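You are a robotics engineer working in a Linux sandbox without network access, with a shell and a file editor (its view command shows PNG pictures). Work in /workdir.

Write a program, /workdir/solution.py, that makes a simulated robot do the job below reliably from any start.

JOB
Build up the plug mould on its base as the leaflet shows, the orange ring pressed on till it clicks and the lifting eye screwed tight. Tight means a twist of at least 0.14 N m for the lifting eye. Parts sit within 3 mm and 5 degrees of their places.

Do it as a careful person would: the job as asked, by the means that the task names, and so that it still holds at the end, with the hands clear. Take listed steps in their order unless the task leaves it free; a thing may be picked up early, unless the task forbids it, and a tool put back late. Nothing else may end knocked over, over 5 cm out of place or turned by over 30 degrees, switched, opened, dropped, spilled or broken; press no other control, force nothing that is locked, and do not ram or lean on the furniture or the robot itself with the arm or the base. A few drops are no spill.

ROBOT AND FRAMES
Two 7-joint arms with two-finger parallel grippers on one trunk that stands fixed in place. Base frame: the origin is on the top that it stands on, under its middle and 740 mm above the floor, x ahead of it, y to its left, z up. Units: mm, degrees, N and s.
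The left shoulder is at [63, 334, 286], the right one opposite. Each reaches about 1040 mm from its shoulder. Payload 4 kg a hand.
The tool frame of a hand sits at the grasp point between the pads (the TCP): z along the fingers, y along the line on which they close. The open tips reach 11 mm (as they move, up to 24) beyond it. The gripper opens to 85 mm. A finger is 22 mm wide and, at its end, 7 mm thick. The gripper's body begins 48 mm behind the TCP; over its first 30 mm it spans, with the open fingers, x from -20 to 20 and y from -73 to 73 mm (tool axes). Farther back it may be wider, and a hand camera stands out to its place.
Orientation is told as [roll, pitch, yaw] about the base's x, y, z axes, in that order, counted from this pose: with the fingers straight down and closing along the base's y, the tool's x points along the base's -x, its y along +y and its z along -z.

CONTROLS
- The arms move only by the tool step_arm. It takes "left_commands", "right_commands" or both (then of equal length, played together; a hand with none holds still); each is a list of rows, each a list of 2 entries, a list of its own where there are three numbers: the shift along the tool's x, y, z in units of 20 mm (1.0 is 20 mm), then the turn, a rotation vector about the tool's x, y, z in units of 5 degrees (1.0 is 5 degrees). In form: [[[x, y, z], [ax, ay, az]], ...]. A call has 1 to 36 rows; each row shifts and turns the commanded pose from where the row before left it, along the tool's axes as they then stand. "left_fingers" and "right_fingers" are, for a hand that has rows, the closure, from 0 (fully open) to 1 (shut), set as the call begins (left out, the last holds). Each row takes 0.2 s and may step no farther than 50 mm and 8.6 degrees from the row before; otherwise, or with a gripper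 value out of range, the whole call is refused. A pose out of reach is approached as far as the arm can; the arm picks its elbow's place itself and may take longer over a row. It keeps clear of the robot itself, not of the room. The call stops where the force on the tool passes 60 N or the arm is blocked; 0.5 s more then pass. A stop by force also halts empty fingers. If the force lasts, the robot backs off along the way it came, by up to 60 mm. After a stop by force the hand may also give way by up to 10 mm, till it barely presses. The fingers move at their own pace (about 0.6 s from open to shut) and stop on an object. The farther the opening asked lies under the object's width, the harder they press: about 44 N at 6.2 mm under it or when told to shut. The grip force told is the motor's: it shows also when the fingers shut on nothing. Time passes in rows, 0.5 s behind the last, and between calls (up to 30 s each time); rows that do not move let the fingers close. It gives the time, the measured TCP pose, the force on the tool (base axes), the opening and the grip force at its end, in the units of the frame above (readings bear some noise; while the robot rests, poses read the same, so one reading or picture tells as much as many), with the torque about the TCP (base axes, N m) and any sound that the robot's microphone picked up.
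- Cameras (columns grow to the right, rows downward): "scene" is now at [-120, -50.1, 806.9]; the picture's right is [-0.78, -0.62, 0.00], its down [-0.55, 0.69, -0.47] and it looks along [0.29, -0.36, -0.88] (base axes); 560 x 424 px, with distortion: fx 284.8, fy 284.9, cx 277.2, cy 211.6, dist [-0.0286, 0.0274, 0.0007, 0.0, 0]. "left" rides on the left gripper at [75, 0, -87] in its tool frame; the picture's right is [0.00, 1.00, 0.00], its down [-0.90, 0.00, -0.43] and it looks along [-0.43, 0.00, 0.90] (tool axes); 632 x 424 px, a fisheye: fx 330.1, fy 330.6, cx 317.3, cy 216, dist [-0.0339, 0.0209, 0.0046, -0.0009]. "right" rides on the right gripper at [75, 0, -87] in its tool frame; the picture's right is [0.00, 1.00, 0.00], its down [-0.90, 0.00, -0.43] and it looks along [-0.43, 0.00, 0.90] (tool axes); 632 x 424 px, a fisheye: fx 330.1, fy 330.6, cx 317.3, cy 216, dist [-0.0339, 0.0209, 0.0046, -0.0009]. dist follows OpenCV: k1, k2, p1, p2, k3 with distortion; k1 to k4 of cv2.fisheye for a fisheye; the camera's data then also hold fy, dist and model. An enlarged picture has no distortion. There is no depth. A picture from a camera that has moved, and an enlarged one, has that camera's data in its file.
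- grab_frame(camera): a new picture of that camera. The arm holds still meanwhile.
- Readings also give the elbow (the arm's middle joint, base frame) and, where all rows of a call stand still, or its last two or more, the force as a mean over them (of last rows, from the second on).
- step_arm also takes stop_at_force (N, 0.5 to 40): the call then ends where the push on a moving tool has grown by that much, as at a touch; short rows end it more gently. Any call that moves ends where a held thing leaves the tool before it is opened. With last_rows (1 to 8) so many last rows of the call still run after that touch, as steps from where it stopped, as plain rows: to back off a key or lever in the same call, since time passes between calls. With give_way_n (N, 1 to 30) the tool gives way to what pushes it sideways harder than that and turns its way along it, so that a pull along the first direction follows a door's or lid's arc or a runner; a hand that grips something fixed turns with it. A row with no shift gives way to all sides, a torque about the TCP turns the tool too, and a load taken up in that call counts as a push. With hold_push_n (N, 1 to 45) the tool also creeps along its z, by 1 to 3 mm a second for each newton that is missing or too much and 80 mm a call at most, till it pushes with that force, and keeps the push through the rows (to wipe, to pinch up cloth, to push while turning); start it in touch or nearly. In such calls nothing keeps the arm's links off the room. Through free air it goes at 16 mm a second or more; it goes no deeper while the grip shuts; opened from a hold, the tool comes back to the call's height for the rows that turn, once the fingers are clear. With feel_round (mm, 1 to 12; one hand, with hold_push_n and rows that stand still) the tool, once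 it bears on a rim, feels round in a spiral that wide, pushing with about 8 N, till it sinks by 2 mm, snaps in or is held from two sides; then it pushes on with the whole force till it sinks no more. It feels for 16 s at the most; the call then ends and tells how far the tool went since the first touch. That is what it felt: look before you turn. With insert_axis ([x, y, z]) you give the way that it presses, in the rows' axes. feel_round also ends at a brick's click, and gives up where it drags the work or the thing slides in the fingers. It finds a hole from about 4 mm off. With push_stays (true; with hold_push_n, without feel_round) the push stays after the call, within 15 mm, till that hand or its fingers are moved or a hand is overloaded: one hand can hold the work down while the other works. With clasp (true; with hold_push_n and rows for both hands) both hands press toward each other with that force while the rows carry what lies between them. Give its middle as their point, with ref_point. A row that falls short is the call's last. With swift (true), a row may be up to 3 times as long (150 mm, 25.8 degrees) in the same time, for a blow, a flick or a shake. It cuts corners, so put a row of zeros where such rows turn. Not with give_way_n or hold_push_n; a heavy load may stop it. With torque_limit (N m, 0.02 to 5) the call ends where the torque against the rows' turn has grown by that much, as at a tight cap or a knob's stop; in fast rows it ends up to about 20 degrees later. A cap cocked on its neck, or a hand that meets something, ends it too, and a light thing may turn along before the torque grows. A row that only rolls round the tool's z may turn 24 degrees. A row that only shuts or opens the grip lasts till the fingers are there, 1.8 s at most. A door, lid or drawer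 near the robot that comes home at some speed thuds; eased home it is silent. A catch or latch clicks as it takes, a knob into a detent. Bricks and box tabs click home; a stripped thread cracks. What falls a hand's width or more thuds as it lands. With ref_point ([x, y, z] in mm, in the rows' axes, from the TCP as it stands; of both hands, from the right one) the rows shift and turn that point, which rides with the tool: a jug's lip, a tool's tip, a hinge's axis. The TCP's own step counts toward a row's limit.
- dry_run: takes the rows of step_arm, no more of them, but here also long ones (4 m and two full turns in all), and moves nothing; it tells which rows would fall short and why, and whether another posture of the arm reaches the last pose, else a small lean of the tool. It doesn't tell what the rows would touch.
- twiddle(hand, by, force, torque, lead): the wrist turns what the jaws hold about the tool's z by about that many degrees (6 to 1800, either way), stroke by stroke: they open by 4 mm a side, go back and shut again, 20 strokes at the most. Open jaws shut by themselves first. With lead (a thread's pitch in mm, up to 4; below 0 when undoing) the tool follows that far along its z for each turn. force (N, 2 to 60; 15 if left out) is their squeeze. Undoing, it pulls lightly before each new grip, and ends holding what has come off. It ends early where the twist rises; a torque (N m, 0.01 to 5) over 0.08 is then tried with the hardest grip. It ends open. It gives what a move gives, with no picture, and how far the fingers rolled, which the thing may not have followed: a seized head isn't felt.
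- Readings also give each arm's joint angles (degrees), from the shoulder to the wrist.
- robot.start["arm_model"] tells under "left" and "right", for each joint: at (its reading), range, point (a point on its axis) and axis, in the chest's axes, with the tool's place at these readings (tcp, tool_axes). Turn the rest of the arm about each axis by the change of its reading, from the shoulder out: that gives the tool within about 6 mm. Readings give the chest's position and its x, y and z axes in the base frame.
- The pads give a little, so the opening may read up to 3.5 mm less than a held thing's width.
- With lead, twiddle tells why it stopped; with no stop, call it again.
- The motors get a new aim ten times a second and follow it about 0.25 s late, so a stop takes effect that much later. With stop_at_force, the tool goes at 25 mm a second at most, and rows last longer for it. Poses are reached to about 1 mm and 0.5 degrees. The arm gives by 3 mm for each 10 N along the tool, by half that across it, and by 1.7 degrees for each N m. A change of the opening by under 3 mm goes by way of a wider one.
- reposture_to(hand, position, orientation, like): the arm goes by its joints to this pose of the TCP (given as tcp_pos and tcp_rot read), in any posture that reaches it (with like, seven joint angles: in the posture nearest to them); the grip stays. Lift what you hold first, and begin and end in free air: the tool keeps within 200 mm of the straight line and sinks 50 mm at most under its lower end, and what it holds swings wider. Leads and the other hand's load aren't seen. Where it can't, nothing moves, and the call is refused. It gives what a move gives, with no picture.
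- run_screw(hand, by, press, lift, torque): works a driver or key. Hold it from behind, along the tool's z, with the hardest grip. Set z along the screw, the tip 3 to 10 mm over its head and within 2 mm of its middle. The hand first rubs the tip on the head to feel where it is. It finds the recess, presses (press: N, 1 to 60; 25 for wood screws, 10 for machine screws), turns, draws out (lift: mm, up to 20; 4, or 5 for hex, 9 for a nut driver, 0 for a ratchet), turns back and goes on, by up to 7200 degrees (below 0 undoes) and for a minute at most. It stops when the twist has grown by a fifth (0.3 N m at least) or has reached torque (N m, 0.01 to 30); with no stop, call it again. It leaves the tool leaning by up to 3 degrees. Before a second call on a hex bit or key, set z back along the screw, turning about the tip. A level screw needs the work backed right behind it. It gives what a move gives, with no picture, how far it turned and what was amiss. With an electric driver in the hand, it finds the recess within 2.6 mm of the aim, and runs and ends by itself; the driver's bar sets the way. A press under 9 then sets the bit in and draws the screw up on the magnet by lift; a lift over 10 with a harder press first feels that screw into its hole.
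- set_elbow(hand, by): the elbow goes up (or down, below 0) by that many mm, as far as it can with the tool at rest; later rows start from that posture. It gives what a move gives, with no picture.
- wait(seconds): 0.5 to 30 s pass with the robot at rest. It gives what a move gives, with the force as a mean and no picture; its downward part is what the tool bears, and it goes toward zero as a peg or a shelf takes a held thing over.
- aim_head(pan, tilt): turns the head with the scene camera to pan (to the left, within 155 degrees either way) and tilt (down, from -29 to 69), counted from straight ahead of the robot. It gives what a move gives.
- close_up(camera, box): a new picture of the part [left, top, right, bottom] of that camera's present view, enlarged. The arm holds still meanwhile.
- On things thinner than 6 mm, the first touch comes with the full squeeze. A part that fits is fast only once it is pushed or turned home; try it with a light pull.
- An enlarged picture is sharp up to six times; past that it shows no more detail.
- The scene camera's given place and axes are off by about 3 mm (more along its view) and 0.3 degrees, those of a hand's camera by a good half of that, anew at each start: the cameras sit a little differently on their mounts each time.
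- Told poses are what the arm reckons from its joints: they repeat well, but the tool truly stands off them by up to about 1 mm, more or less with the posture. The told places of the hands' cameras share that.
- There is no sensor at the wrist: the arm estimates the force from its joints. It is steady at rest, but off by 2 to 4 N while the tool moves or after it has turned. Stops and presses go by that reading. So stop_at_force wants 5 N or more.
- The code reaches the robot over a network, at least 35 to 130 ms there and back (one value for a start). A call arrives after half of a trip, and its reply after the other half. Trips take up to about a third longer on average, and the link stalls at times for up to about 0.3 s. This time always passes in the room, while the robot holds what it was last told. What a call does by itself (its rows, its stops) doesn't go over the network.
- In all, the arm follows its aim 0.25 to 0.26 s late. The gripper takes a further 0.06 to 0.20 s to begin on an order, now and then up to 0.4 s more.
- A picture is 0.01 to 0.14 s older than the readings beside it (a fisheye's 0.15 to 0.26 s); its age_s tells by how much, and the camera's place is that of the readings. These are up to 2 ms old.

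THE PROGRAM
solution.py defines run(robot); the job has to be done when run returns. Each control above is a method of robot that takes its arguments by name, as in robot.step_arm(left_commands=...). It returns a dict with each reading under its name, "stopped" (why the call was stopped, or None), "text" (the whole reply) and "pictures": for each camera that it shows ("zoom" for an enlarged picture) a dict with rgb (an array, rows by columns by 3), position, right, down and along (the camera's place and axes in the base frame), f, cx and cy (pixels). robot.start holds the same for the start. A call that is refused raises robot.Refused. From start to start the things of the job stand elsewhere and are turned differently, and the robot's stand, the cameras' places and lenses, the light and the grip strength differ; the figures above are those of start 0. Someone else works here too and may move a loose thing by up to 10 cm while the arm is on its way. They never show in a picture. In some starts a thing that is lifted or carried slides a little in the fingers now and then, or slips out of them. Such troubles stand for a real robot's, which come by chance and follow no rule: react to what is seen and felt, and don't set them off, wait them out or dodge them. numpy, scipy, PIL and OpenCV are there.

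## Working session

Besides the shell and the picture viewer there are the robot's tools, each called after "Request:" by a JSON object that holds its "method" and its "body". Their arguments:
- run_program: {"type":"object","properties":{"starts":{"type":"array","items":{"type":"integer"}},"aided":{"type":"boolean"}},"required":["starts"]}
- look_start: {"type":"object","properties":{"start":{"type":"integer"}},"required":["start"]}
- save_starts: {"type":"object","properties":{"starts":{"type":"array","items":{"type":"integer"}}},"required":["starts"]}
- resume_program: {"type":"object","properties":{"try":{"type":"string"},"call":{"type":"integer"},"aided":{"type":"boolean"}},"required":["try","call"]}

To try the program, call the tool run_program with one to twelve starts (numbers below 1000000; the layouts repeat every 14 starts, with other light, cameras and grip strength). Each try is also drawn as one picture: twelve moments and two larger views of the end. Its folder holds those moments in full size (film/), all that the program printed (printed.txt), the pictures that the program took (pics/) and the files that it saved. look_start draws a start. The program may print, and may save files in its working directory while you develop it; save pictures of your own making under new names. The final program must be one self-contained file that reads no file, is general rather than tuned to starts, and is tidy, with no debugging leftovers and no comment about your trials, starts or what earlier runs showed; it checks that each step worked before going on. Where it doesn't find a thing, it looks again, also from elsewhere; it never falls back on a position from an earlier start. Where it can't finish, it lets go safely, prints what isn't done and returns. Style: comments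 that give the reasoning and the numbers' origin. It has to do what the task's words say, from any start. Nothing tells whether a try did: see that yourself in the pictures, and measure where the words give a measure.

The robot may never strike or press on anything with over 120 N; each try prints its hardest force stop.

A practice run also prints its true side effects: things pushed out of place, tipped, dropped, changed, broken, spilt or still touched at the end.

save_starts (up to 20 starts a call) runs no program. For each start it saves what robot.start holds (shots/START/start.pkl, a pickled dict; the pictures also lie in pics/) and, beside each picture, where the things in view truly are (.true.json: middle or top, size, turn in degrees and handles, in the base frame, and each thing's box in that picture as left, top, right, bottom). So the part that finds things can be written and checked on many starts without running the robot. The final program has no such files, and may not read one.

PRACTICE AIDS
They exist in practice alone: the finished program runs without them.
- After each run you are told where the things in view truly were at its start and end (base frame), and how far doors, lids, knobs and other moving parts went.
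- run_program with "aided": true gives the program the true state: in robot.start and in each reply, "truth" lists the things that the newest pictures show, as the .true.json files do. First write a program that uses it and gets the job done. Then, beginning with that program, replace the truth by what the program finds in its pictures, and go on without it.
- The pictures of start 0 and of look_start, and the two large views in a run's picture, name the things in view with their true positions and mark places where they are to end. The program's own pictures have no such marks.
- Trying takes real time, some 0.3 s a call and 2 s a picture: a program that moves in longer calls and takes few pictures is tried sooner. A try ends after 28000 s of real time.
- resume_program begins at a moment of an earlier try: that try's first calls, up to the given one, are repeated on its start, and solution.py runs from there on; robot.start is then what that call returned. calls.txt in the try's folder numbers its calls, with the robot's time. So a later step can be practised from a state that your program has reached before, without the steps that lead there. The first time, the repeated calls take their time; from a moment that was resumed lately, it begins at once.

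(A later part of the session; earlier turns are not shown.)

```bash
cd /workdir; cat src/10_head.py src/20_shape.py src/25_parts.py
```

```text
"""Builds up the plug mould on its base, in the order of the leaflet.

Every part is found by fitting its edges to pictures of the hand cameras. For each
part an arm and a lean of the gripper are planned that reach both the part and its
place. The part is measured again in the fingers, lowered onto its place by feel,
and then looked at. Units are mm, degrees and N; poses are 4 x 4 matrices.
"""
import itertools

import cv2
import numpy as np
from scipy.fft import fft2, ifft2
from scipy.spatial.transform import Rotation


# ---------------------------------------------------------------- poses

def pose(xyz=(0, 0, 0), rot=None):
    T = np.eye(4)
    T[:3, 3] = xyz
    if rot is not None:
        T[:3, :3] = rot
    return T


def turn(vector):
    """Rotation matrix of a rotation vector in degrees."""
    return cv2.Rodrigues(np.radians(np.asarray(vector, float)))[0]


def turn_of(R):
    return Rotation.from_matrix(R[:3, :3]).as_rotvec(degrees=True)


def flat(x, y, z=0.0, yaw=0.0):
    """An upright pose."""
    return pose((x, y, z), turn((0, 0, yaw)))


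def shifted(T, by):
    out = T.copy()
    out[:3, 3] += by
    return out


def raised(T, by):
    return shifted(T, (0, 0, by))


def inverse(T):
    return pose(-T[:3, :3].T @ T[:3, 3], T[:3, :3].T)


def apply(T, points):
    return np.asarray(points, float) @ T[:3, :3].T + T[:3, 3]


def yaw_of(T):
    return np.degrees(np.arctan2(T[1, 0], T[0, 0]))


def tilt_of(T):
    return np.degrees(np.arccos(np.clip(T[2, 2], -1, 1)))


def wrap(angle, period=360):
    return (angle + period / 2) % period - period / 2


def norm(v):
    return np.linalg.norm(v, axis=-1)


def unit(v):
    v = np.asarray(v, float)
    return v / np.maximum(norm(v), 1e-9)[..., None]


def apart(A, B):
    """Distance and angle between two poses."""
    return norm(A[:3, 3] - B[:3, 3]), norm(turn_of(A[:3, :3].T @ B[:3, :3]))


def between(A, B, share):
    step = turn_of(A[:3, :3].T @ B[:3, :3])
    return pose(A[:3, 3] + share * (B[:3, 3] - A[:3, 3]), A[:3, :3] @ turn(share * step))


# ---------------------------------------------------------------- shapes

class Shape:
    """The edges that a thing shows, and the solids that can hide edges."""

    def __init__(self, spacing=2.0):
        self.spacing = spacing
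        self.points, self.tangents = np.zeros((0, 3)), np.zeros((0, 3))
        self.weights = np.zeros(0)
        self.mouths = np.zeros((0, 4))  # x, y, z, radius of the hole an edge lies in
        self.tubes = np.zeros((0, 8))   # centre, direction, radius, weight of round stretches
        self.boxes, self.rods = [], []

    def _add(self, points, tangents, weight, mouth=(0, 0, 0, 0)):
        count = len(points)
        self.points = np.vstack([self.points, points])
        self.tangents = np.vstack([self.tangents, np.broadcast_to(tangents, (count, 3))])
        self.weights = np.append(self.weights, np.full(count, weight))
        self.mouths = np.vstack([self.mouths, np.tile(mouth, (count, 1))])

    def _along(self, length, least=2):
        count = max(least, int(length / self.spacing + 0.37))
        return (np.arange(count) + 0.5) / count

    def line(self, a, b, weight=1.0):
        a, b = np.array(a, float), np.array(b, float)
        self._add(a + np.outer(self._along(norm(b - a) / 1.5), b - a), unit(b - a), weight)

    def circle(self, x, y, z, radius, weight=1.0, mouth=(0, 0, 0, 0)):
        angle = 2 * np.pi * self._along(2 * np.pi * radius, 16)
        cos, sin, zero = np.cos(angle), np.sin(angle), 0 * angle
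        self._add(np.stack([x + radius * cos, y + radius * sin, z + zero], 1),
                  np.stack([-sin, cos, zero], 1), weight, mouth)

    def block(self, length, width, bottom, top, x=0.0, y=0.0, weight=1.0):
        """The lower edges count less: they merge with the shadow under the block."""
        corners = [(x + i * length / 2, y + j * width / 2)
                   for i, j in ((-1, -1), (1, -1), (1, 1), (-1, 1))]
        for a, b in zip(corners, corners[1:] + corners[:1]):
            self.line((*a, top), (*b, top), weight)
            self.line((*a, bottom), (*b, bottom), 0.3 * weight)
            self.line((*a, bottom), (*a, top), 0.6 * weight)
        self.boxes.append((np.array([*corners[0], bottom]), np.array([*corners[2], top])))
        return self

    def hole(self, x, y, top, radius, chamfer, floor=None, up=1):
        """A chamfered hole in a face that looks up (or down, with up = -1)."""
        mouth = (x, y, top, radius + chamfer + 0.05)
        self.circle(x, y, top, radius + chamfer)
        if chamfer:
            self.circle(x, y, top - up * chamfer, radius, 1.0, mouth)
        if floor is not None:
            self.circle(x, y, floor, radius, 0.5, mouth)
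        return self

    def rod(self, x, y, bottom, top, radius, chamfer, foot_chamfer=0.0):
        self.circle(x, y, top, radius - chamfer)
        self.circle(x, y, bottom + foot_chamfer, radius, 0.4)
        self.rods.append((x, y, bottom + foot_chamfer, top - chamfer, radius))
        if chamfer:
            self.circle(x, y, top - chamfer, radius)
            self.rods.append((x, y, top - chamfer, top, radius - chamfer))
        if foot_chamfer:
            self.circle(x, y, bottom, radius - foot_chamfer, 0.4)
            self.rods.append((x, y, bottom, bottom + foot_chamfer, radius - foot_chamfer))
        low, high = bottom + foot_chamfer, top - chamfer
        heights = low + self._along(high - low) * (high - low)
        return self.tube([(x, y, z) for z in heights], (0, 0, 1), radius)

    def tube(self, centres, directions, radius, weight=1.0):
        """A round stretch: its outline depends on where it is seen from."""
        count = len(centres)
        self.tubes = np.vstack([self.tubes, np.hstack([
            centres, np.broadcast_to(directions, (count, 3)), np.tile((radius, weight), (count, 1))])])
        return self

    def hoop(self, T, radius, thickness, weight=1.0):
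        """A ring of round wire about the z axis of T."""
        angle = 2 * np.pi * self._along(2 * np.pi * radius)
        cos, sin, zero = np.cos(angle), np.sin(angle), 0 * angle
        return self.tube(apply(T, radius * np.stack([cos, sin, zero], 1)),
                         np.stack([-sin, cos, zero], 1) @ T[:3, :3].T, thickness / 2, weight)

    def outline(self, eye):
        """Edge points, their directions and weights, as seen from eye."""
        centres, directions = self.tubes[:, :3], self.tubes[:, 3:6]
        across = np.cross(directions, unit(eye - centres))
        side = unit(across) * self.tubes[:, 6:7]
        # Seen nearly end on, a round side shrinks to nothing, and so does its weight.
        weight = self.tubes[:, 7] * np.minimum(2.5 * norm(across), 1)
        return (np.vstack([self.points, centres + side, centres - side]),
                np.vstack([self.tangents, directions, directions]),
                np.concatenate([self.weights, weight, weight]))

    def shows(self, points, eye):
        """Which points of the outline the thing does not hide itself."""
        starts, seen = points.copy(), np.ones(len(points), bool)
        inside = np.flatnonzero(self.mouths[:, 3] > 0)
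        if len(inside):
            mouth, ray = self.mouths[inside], eye - points[inside]
            share = (mouth[:, 2] - points[inside, 2]) / np.where(ray[:, 2] == 0, 1e-9, ray[:, 2])
            starts[inside] += share[:, None] * ray
            seen[inside] = (share > 0) & (norm(starts[inside, :2] - mouth[:, :2]) < mouth[:, 3])
        return seen & ~self.hides(starts, eye)

    def hides(self, points, eye, margin=-0.12):
        """Which of the lines from the points to eye pass through the solids."""
        ray = eye - points
        ray = np.where(np.abs(ray) < 1e-9, 1e-9, ray)
        hidden = np.zeros(len(points), bool)
        for low, high in self.boxes:
            a, b = (low - margin - points) / ray, (high + margin - points) / ray
            hidden |= (np.maximum(np.minimum(a, b).max(1), 0)
                       < np.minimum(np.maximum(a, b).min(1), 1))
        square = (ray[:, :2] ** 2).sum(1)
        for x, y, bottom, top, radius in self.rods:
            off = points[:, :2] - (x, y)
            mid = -(off * ray[:, :2]).sum(1) / square
            half = mid ** 2 - ((off ** 2).sum(1) - (radius + margin) ** 2) / square
            half = np.sqrt(np.maximum(half, 0))
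            a = (bottom - margin - points[:, 2]) / ray[:, 2]
            b = (top + margin - points[:, 2]) / ray[:, 2]
            hidden |= (np.maximum(np.maximum(np.minimum(a, b), mid - half), 0)
                       < np.minimum(np.minimum(np.maximum(a, b), mid + half), 1))
        return hidden


# ---------------------------------------------------------------- the kit
# Sizes were measured in pictures taken from several sides. Each part's frame lies in the
# middle of its underside, x along its length and y toward the back of the mould. The
# outlines of the plates are half a mm under their true size, for their edges are broken.

BOTH = (-1, 1)


def base_shape():
    shape = Shape().block(179, 83, 0, 16, y=-0.3, weight=0.7)
    for s in BOTH:
        for x, y, top in ((66, -16, 61.2), (66, 16, 26), (38, 13, 49.3)):
            shape.rod(s * x, y, 16, top, 3.95, 1.5)
        shape.boxes.append((np.array([s * 101 - 17, -12, 0]), np.array([s * 101 + 17, 12, 25])))
        shape.rods.append((s * 102, 0, 25, 30, 6))  # the clamps and their screws
    return shape


def holder_shape():
    shape = Shape(3.0).block(169.6, 103.6, 0, 18)
    for x, y in ((-60, -30), (0, -30), (60, -30)):
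        shape.hole(x, y, 18, 7.4, 0)
    return shape


def ejector_shape():
    shape = Shape().block(99.6, 51.6, 0, 12)
    for s in BOTH:
        shape.hole(s * 38, 13, 12, 4.3, 1, 0).rod(s * 22, 0, 12, 63, 2.45, 1.1)
    return shape


def spring_shape():
    """Where the coils start is not known, so only the two flat end coils are modelled."""
    shape = Shape(1.0).hoop(flat(0, 0, 20.5), 6.15, 2.6).hoop(flat(0, 0, 1.5), 6.15, 2.6)
    shape.rods.append((0, 0, 3.5, 18.5, 6.9))
    return shape.tube([(0, 0, z) for z in np.arange(3.0, 20)], (0, 0, 1), 7.25, 0.7)


def spacer_shape():
    shape = Shape(1.5).block(23.5, 57.5, 0, 34)
    for s in BOTH:
        shape.hole(0, s * 16, 34, 4.25, 1).hole(0, s * 16, 0, 4.25, 1, up=-1)
    return shape


def core_shape():
    shape = Shape().block(155.5, 57.5, 0, 18)
    for s in BOTH:
        shape.hole(s * 66, 14, 18, 6.2, 1, 6).hole(s * 66, -16, 18, 4.23, 1, 0)
        shape.hole(s * 22, 0, 18, 12.3, 1, 7).circle(s * 22, 0, 7, 4, 0.5, (s * 22, 0, 18, 13.3))
    return shape


def insert_shape():
    shape = Shape(1.0).rod(0, 0, 0, 10, 11.95, 1, 1).rod(0, 0, 10, 22, 7.95, 1)
    return shape.hole(0, 0, 22, 3, 0.4).hole(0, 0, 0, 3, 0.4, up=-1)


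def pillar_shape():
    return Shape(1.0).rod(0, 0, 0, 34, 6, 1.5, 1.5)


def cavity_shape():
    shape = Shape().block(155.5, 57.5, 0, 22).hole(0, 0, 22, 6.28, 0.9).hole(46, 0, 22, 4.17, 0.9)
    for s in BOTH:
        shape.hole(s * 66, 14, 22, 6.38, 1, 0)
    return shape


def bush_shape():
    shape = Shape(1.0).rod(0, 0, 22, 34, 11, 1.2).rod(0, 0, 0, 22, 6, 0, 1.5)
    return shape.hole(0, 0, 34, 2.1, 0)


def ring_shape():
    shape = Shape(1.5).rod(0, 0, 0, 11, 20.95, 0.8, 0.8)
    return shape.hole(0, 0, 11, 11.4, 1.2, 1).hole(0, 0, 0, 11.4, 1.2, up=-1)


def eye_shape():
    shape = Shape(1.0).rod(0, 0, 0, 11, 4, 0, 1).rod(0, 0, 11, 18, 9.5, 2)
    return shape.hoop(pose((0, 0, 33.5), turn((90, 0, 0))), 13, 9)


SHAPES = {"base": base_shape(), "holder": holder_shape(), "ejector plate": ejector_shape(),
          "return spring": spring_shape(), "spacer block": spacer_shape(),
          "core plate": core_shape(), "core insert": insert_shape(),
          "guide pillar": pillar_shape(), "cavity plate": cavity_shape(),
          "sprue bush": bush_shape(), "locating ring": ring_shape(), "lifting eye": eye_shape()}
```

```bash
cd /workdir; cat src/30_view.py src/35_fit.py src/50_kin.py
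```

```text
# ---------------------------------------------------------------- pictures

class View:
    """A picture with its camera. mount corrects the told camera pose; it is shared
    between the views of one camera, so a new calibration reaches all of them."""

    def __init__(self, picture, mount=None, hiders=()):
        self.rgb = np.ascontiguousarray(picture["rgb"]).astype(np.float32)
        axes = np.stack([picture[k] for k in ("right", "down", "along")], 1).astype(float)
        left, _, right = np.linalg.svd(axes)
        self.told = pose(picture["position"], left @ right)
        self.mount = np.zeros(6) if mount is None else mount
        self.focal = np.array([picture["f"], picture.get("fy", picture["f"])], float)
        self.centre = np.array([picture["cx"], picture["cy"]], float)
        self.model, self.dist = picture.get("model"), picture.get("dist")
        self.size = np.array(self.rgb.shape[1::-1])
        self.hiders = list(hiders)
        self._slopes = {}

    def camera(self, mount=None):
        mount = self.mount if mount is None else mount
        return self.told @ pose(mount[:3], turn(mount[3:]))

    def pixels(self, local):
        """Pixel places of points given in the camera's own frame."""
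        xy = local[..., :2] / np.maximum(local[..., 2:], 1e-3)
        k = self.dist
        if self.model == "fisheye":
            radius = np.maximum(norm(xy), 1e-9)[..., None]
            angle = np.arctan(radius)
            s = angle ** 2
            xy = xy * angle * (1 + s * (k[0] + s * (k[1] + s * (k[2] + s * k[3])))) / radius
        elif self.model == "radial":
            s = np.minimum((xy ** 2).sum(-1, keepdims=True), 4.0)
            xy = xy * (1 + s * (k[0] + s * (k[1] + s * k[4])))
        return xy * self.focal + self.centre

    def project(self, points):
        return self.pixels(apply(inverse(self.camera()), points))

    def contains(self, uv, border=3):
        return ((uv > border) & (uv < self.size - 1 - border)).all(-1)

    def scale(self, point):
        """Pixels per mm at a point."""
        local = apply(inverse(self.camera()), point)
        return self.focal[0] / max(norm(local) if self.model == "fisheye" else local[2], 1.0)

    def hidden(self, points, hiders=(), margin=0.4):
        eye = self.camera()[:3, 3]
        hidden = np.zeros(len(points), bool)
        for shape, T in [*self.hiders, *hiders]:
            back = inverse(T)
            hidden |= shape.hides(apply(back, points), apply(back, eye), margin)
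        return hidden

    def edges(self, shape, T, hiders=()):
        """The visible edge points of a shape at T: their numbers in its outline, their
        places in its own frame, their pixels, their normals and their weights."""
        to_camera = inverse(self.camera()) @ T
        eye = inverse(to_camera)[:3, 3]
        points, tangents, weights = shape.outline(eye)
        uv = self.pixels(apply(to_camera, points))
        along = self.pixels(apply(to_camera, points + 0.01 * tangents)) - uv
        length = norm(along) / (0.01 * self.scale(T[:3, 3]))
        keep = np.flatnonzero(shape.shows(points, eye) & self.contains(uv) & (weights > 0.05)
                              & ~self.hidden(apply(T, points), hiders, -0.12) & (length > 0.15))
        normals = unit(along[keep])[:, ::-1] * (1, -1)
        return keep, points[keep], uv[keep], normals, weights[keep] * np.minimum(2 * length[keep], 1)

    def slopes(self, blur):
        blur = max(0.8, round(blur * 2) / 2)
        if blur not in self._slopes:
            self._slopes[blur] = edge_field(self.rgb, blur)
        return self._slopes[blur]

    def crossings(self, uv, normals, reach, blur=1.0, keep=5):
        """The clearest edges across each normal within reach pixels: offsets and clarity."""
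        offsets = np.arange(-np.ceil(reach) - 4, np.ceil(reach) + 4.1, 0.5, dtype=np.float32)
        across = uv[:, None] + offsets[:, None] * normals[:, None]
        along = normals[:, None, ::-1] * (1, -1)
        profile = np.log(sum(sample(self.rgb, across + s * along) for s in (-1.5, 0, 1.5)) / 3 + DARK)
        profile = cv2.GaussianBlur(profile, (int(12 * blur) | 1, 1), 2 * blur)
        slope = np.sqrt((np.gradient(profile, 0.5, axis=1) ** 2).mean(2)) * blur
        before, mid, after = slope[:, 6:-8], slope[:, 7:-7], slope[:, 8:-6]
        peak = np.where((mid > before) & (mid >= after), mid, 0)
        place = offsets[7:-7] + 0.25 * (before - after) / np.minimum(before - 2 * mid + after, -1e-9)
        best = np.argsort(-peak, axis=1)[:, :keep]
        peak, place = np.take_along_axis(peak, best, 1), np.take_along_axis(place, best, 1)
        level = self.slopes(1.0)[1]
        return np.where(peak > 0, place, 0), peak ** 2 / (peak ** 2 + 2 * level ** 2)


DARK = 25.0    # added before the logarithm, so that grain in the shadows is no edge
FAINT = 0.008  # the slope of log brightness that marks on the bench reach


def edge_field(rgb, blur, usable=np.s_[::4, ::4]):
    """Per pixel, how clear an edge is (0 to 1) times the cosine and sine of twice its
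    direction; and the slope that grain alone reaches. Contrast counts relative to
    brightness, so the light matters little."""
    image = np.log(cv2.GaussianBlur(rgb, (0, 0), blur) + DARK)
    dx, dy = (cv2.Sobel(image, cv2.CV_32F, i, 1 - i) * blur / 8 for i in (1, 0))
    cos, sin = (dx * dx - dy * dy).mean(2), (2 * dx * dy).mean(2)
    power = np.hypot(cos, sin)
    level = max(FAINT, 3 * float(np.sqrt(np.percentile(power[usable], 40))))
    gain = 1 / (np.sqrt(power + 1e-12) * np.sqrt(power + 4 * level ** 2))
    return np.dstack([cos * gain, sin * gain]), level


def sample(image, uv):
    """Values of an image at pixel places of any shape."""
    flat_uv = np.asarray(uv, np.float32).reshape(-1, 2)
    width = 1024  # cv2.remap takes no more than 32767 rows or columns
    padded = np.vstack([flat_uv, np.zeros((-len(flat_uv) % width or width * (not len(flat_uv)), 2),
                                          np.float32)]).reshape(-1, width, 2)
    values = cv2.remap(image, padded, None, cv2.INTER_LINEAR, borderMode=cv2.BORDER_REPLICATE)
    values = values.reshape(-1, *image.shape[2:])[:len(flat_uv)]
    return values.reshape(*np.shape(uv)[:-1], *image.shape[2:])


# ---------------------------------------------------------------- fitting shapes to pictures

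def doubled(normals):
    """An edge's direction at twice its angle, so that its two senses count alike."""
    return np.stack([normals[:, 0] ** 2 - normals[:, 1] ** 2, 2 * normals[:, 0] * normals[:, 1]], 1)


def moved(T, step, frame):
    """T after a shift and a turn (six numbers) along and about the axes of frame."""
    return frame @ pose(step[:3], turn(step[3:])) @ inverse(frame) @ T


def agreement(view, shape, T, hiders=()):
    """How clearly the picture shows the shape's edges at T (0 to 1), and how many."""
    _, _, uv, normals, weights = view.edges(shape, T, hiders)
    if weights.sum() < 8:
        return 0.0, 0.0
    slopes = sample(view.slopes(0.25 * view.scale(T[:3, 3]))[0], uv)
    return (slopes * doubled(normals)).sum(1) @ weights / weights.sum(), weights.sum()


def sweep(view, shape, T, frame, reach, step, hiders=(), keep=3):
    """The best places of a shape on a grid. reach and step hold six numbers, as in moved."""
    axes = [np.arange(-np.floor(r / s), np.floor(r / s) + 1) * s for r, s in zip(reach, step)]
    shifts = np.array(list(itertools.product(*axes[:3]))) @ frame[:3, :3].T
    slopes = view.slopes(0.5 * step[0] * view.scale(T[:3, 3]))[0]
    found = []
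    for angles in itertools.product(*axes[3:]):
        turned = moved(T, (0, 0, 0, *angles), frame)
        _, points, _, normals, weights = view.edges(shape, turned, hiders)
        if weights.sum() < 8:
            continue
        some = slice(None, None, len(points) // 160 + 1)
        uv = view.project(apply(turned, points[some]) + shifts[:, None])
        scores = ((sample(slopes, uv) * doubled(normals[some])).sum(2) * view.contains(uv, 0)
                  @ weights[some] / weights[some].sum())
        found += [(scores[i], shifted(turned, shifts[i])) for i in np.argsort(-scores)[:12]]
    corners = shape.outline(np.array([1.0, 2.0, 500.0]))[0][::17]
    best = []
    for _, place in sorted(found, key=lambda f: -f[0]):
        if all(norm(apply(place, corners) - apply(other, corners)).mean() > 1.6 * step[0]
               for other in best):
            best.append(place)
            if len(best) == keep:
                break
    return best


def settle(sights, start, spread, widths):
    """Least squares on edges. sights(values) lists (view, shape, pose, hiders) for a
    vector of unknowns, which is expected at zero give or take spread. Each edge point is
    drawn to the picture's edges near it, within a width (mm) that shrinks step by step."""
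    values, stiffness = np.array(start, float), 1 / np.array(spread, float) ** 2
    for width in widths:
        nudged = [sights(values + 0.01 * row) for row in np.eye(len(values))]
        slopes, offsets, clarity, weights, blur = [], [], [], [], []
        for n, (view, shape, T, hiders) in enumerate(sights(values)):
            _, points, uv, normals, weight = view.edges(shape, T, hiders)
            if len(points) < 8:
                continue
            scale = view.scale(T[:3, 3])
            reach = max(width, 0.8 / scale)
            offset, clear = view.crossings(uv, normals, 2.5 * reach * scale, max(1, 0.12 * scale))
            slopes.append(np.stack([((view.project(apply(other[n][2], points)) - uv) * normals).sum(1)
                                    for other in nudged], 1) / (0.01 * scale))
            offsets.append(offset / scale)
            clarity.append(clear)
            weights.append(weight)
            blur.append(np.full(len(points), reach))
        if not slopes:
            break
        slopes, offsets, clarity, weights, blur = map(
            np.concatenate, (slopes, offsets, clarity, weights, blur))
        # Neighbouring points err alike: together they count as 60 readings good to 0.2 mm.
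        weights = weights * min(1, 60 / weights.sum()) / np.maximum(0.2, blur / 2) ** 2
        step = np.zeros(len(values))
        for _ in range(10):
            miss = offsets - (slopes @ step)[:, None]
            pull = clarity * np.exp(-0.5 * (miss / blur[:, None]) ** 2)
            pull *= (weights / (pull.sum(1) + 0.15))[:, None]
            step += np.linalg.solve(
                slopes.T @ (slopes * pull.sum(1)[:, None]) + np.diag(stiffness),
                slopes.T @ (pull * miss).sum(1) - stiffness * (values + step))
        values += step
    return values


def fit(view, shape, T, spread, frame=None, hiders=(), widths=(0.8, 0.5, 0.3, 0.2), expected=None):
    """The pose near T that fits the picture best, and its agreement. spread tells how far
    it may plausibly lie from the expected pose, along and about the axes of frame."""
    expected = T if expected is None else expected
    frame = pose(T[:3, 3]) if frame is None else frame
    gap = inverse(frame) @ T @ inverse(expected) @ frame
    values = settle(lambda v: [(view, shape, moved(expected, v, frame), hiders)],
                    np.append(gap[:3, 3], turn_of(gap)), spread, widths)
    T = moved(expected, values, frame)
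    return T, agreement(view, shape, T, hiders)[0]


def seek(view, shape, T, reach, step, spread, frame=None, hiders=()):
    """Sweeps for a shape round T and fits the best places."""
    frame = pose(T[:3, 3]) if frame is None else frame
    widths = (0.6 * step[0], 0.5, 0.3, 0.2) if step[0] > 1 else (0.5, 0.3, 0.2)
    fits = [fit(view, shape, place, spread, frame, hiders, widths, T)
            for place in sweep(view, shape, T, frame, reach, step, hiders)]
    return max(fits, key=lambda f: f[1], default=(T, 0.0))


def extent(shape):
    """The largest distance of a shape's outline from its z axis."""
    return norm(shape.outline(np.array([0.0, 1.0, 1e4]))[0][:, :2]).max()


def scan(view, shape, rest, period, keep=5):
    """Likely poses anywhere in a picture for a shape that lies on the bench in the pose
    rest, turned by any angle up to period. The picture is flattened onto the level of the
    shape's top edges and correlated with these."""
    above = apply(inverse(rest), (0.0, 1.0, 1e4))
    points, tangents, weights = shape.outline(above)
    seen = shape.shows(points, above) & (weights > 0.5)
    points, tangents = apply(rest, points[seen]), tangents[seen] @ rest[:3, :3].T
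    level = np.median(points[:, 2])
    near = (np.abs(points[:, 2] - level) < 13) & (np.abs(tangents[:, 2]) < 0.5)
    spots = points[near, 0] + 1j * points[near, 1]
    across = (unit(tangents[near, :2]) @ (1j, -1)) ** 2
    size = np.abs(spots).max()
    pitch = float(np.clip(size / 22, 1.0, 3.0))

    camera = view.camera()
    height = camera[2, 3] - level
    corners = np.array(list(itertools.product((0, 0.5, 1), repeat=2))) * view.size
    xy = (corners - view.centre) / view.focal
    if view.model == "fisheye":
        xy = unit(xy) * np.tan(np.minimum(norm(xy), 1.0))[:, None]
    rays = unit(np.column_stack([xy, np.ones(len(xy))])) @ camera[:3, :3].T
    ground = camera[:2, 3] + rays[:, :2] * (height / np.maximum(-rays[:, 2], 0.55))[:, None]
    low = ground.min(0) - size
    cells = [cv2.getOptimalDFTSize(int(n)) for n in (ground.max(0) + size - low) / pitch]
    grid = np.stack(np.broadcast_arrays(low[0] + pitch * np.arange(cells[0])[:, None],
                                        low[1] + pitch * np.arange(cells[1]), level), -1)
    uv = view.project(grid)
    soft = cv2.GaussianBlur(view.rgb, (0, 0), max(0.4, 0.4 * pitch * view.focal[0] / height))
    usable = cv2.erode(view.contains(uv).astype(np.uint8), np.ones((5, 5), np.uint8))
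    slopes = edge_field(sample(soft, uv), 0.8, usable > 0)[0]
    # Rows run along x here, which mirrors the directions.
    field = fft2(cv2.GaussianBlur(slopes * usable[..., None], (0, 0), 0.6) @ np.complex64([-1, 1j]))

    best, angles = np.full(cells, -1.0, np.float32), np.zeros(cells, np.float32)
    count = int(np.ceil(np.radians(period) * size / (2 * pitch))) or 1
    for angle in np.arange(count) * np.radians(period) / count:
        at = spots * np.exp(1j * angle) / pitch
        template = np.zeros(cells, np.complex64)
        np.add.at(template, (np.round(at.real).astype(int), np.round(at.imag).astype(int)),
                  across * np.exp(2j * angle) / len(at))
        score = ifft2(field * fft2(template).conj()).real
        angles[score > best] = np.degrees(angle)
        best = np.maximum(best, score)
    peaks = np.argwhere(best >= cv2.dilate(best, np.ones((9, 9), np.uint8)))
    peaks = peaks[np.argsort(-best[tuple(peaks.T)])[:keep]]
    return [flat(*grid[i, j, :2], 0, angles[i, j]) @ rest for i, j in peaks if best[i, j] > 0.12]


# ---------------------------------------------------------------- the arms' reach

def about(axis, angles):
    """Rotation matrices about y (axis 1) or z (axis 2) for an array of angles."""
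    vectors = np.zeros((np.size(angles), 3))
    vectors[:, axis] = np.ravel(angles)
    return Rotation.from_rotvec(vectors, degrees=True).as_matrix()


def three_angles(R):
    """a, b, c with R = Rz(a) Ry(b) Rz(c)."""
    return np.degrees([np.arctan2(R[:, 1, 2], R[:, 0, 2]), np.arccos(np.clip(R[:, 2, 2], -1, 1)),
                       np.arctan2(R[:, 2, 1], -R[:, 2, 0])])


def other_branch(angles, where):
    return np.where(where, [wrap(angles[0] + 180), -angles[1], wrap(angles[2] + 180)], angles)


class Linkage:
    """An arm as a ball shoulder, a hinge elbow and a ball wrist. That leaves out side
    offsets of some 20 mm, which the margins of the plans cover."""

    def __init__(self, model, chest):
        points = apply(chest, model["point"])
        self.shoulder = np.append(points[0, :2], points[1, 2])
        self.upper, self.fore = norm(points[3] - points[1]), norm(points[5] - points[3])
        self.hand = norm(apply(chest, model["tcp"]) - points[5])
        self.sign = -np.sign(model["axis"][0][2])  # the arms are mirror images

    def solve(self, tools, swivel):
        """Joint angles, elbows and wrists for tool poses; swivel turns the elbow out of
        the upright plane through shoulder and wrist. Also the shoulder-wrist distance."""
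        wrist = tools[:, :3, 3] - self.hand * tools[:, :3, 2]
        span = norm(wrist - self.shoulder)
        out = unit(wrist - self.shoulder)
        up = unit((0, 0, 1) - out * out[:, 2:])
        angle = np.radians(np.broadcast_to(swivel, len(tools)))[:, None]
        bulge = np.cos(angle) * up + np.sin(angle) * np.cross(out, up)
        run = (self.upper ** 2 - self.fore ** 2 + span ** 2) / (2 * span)
        rise = np.sqrt(np.maximum(self.upper ** 2 - run ** 2, 1))
        elbow = self.shoulder + run[:, None] * out + rise[:, None] * bulge
        upper, fore = unit(elbow - self.shoulder), unit(wrist - elbow)
        hinge = unit(np.cross(upper, fore))
        frame = np.stack([np.cross(hinge, upper), hinge, upper], 2)
        bend = np.degrees(np.arccos(np.clip((upper * fore).sum(1), -1, 1)))
        first = three_angles(frame)
        first = other_branch(first, np.abs(first[2]) > 90)
        last = three_angles((frame @ about(1, bend)).transpose(0, 2, 1)
                            @ tools[:, :3, :3] @ about(2, 180))
        s = self.sign
        joints = np.stack([-s * first[0], first[1], s * first[2], bend,
                           s * last[0], last[1], s * last[2]], 1)
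        return joints, elbow, wrist, span
```

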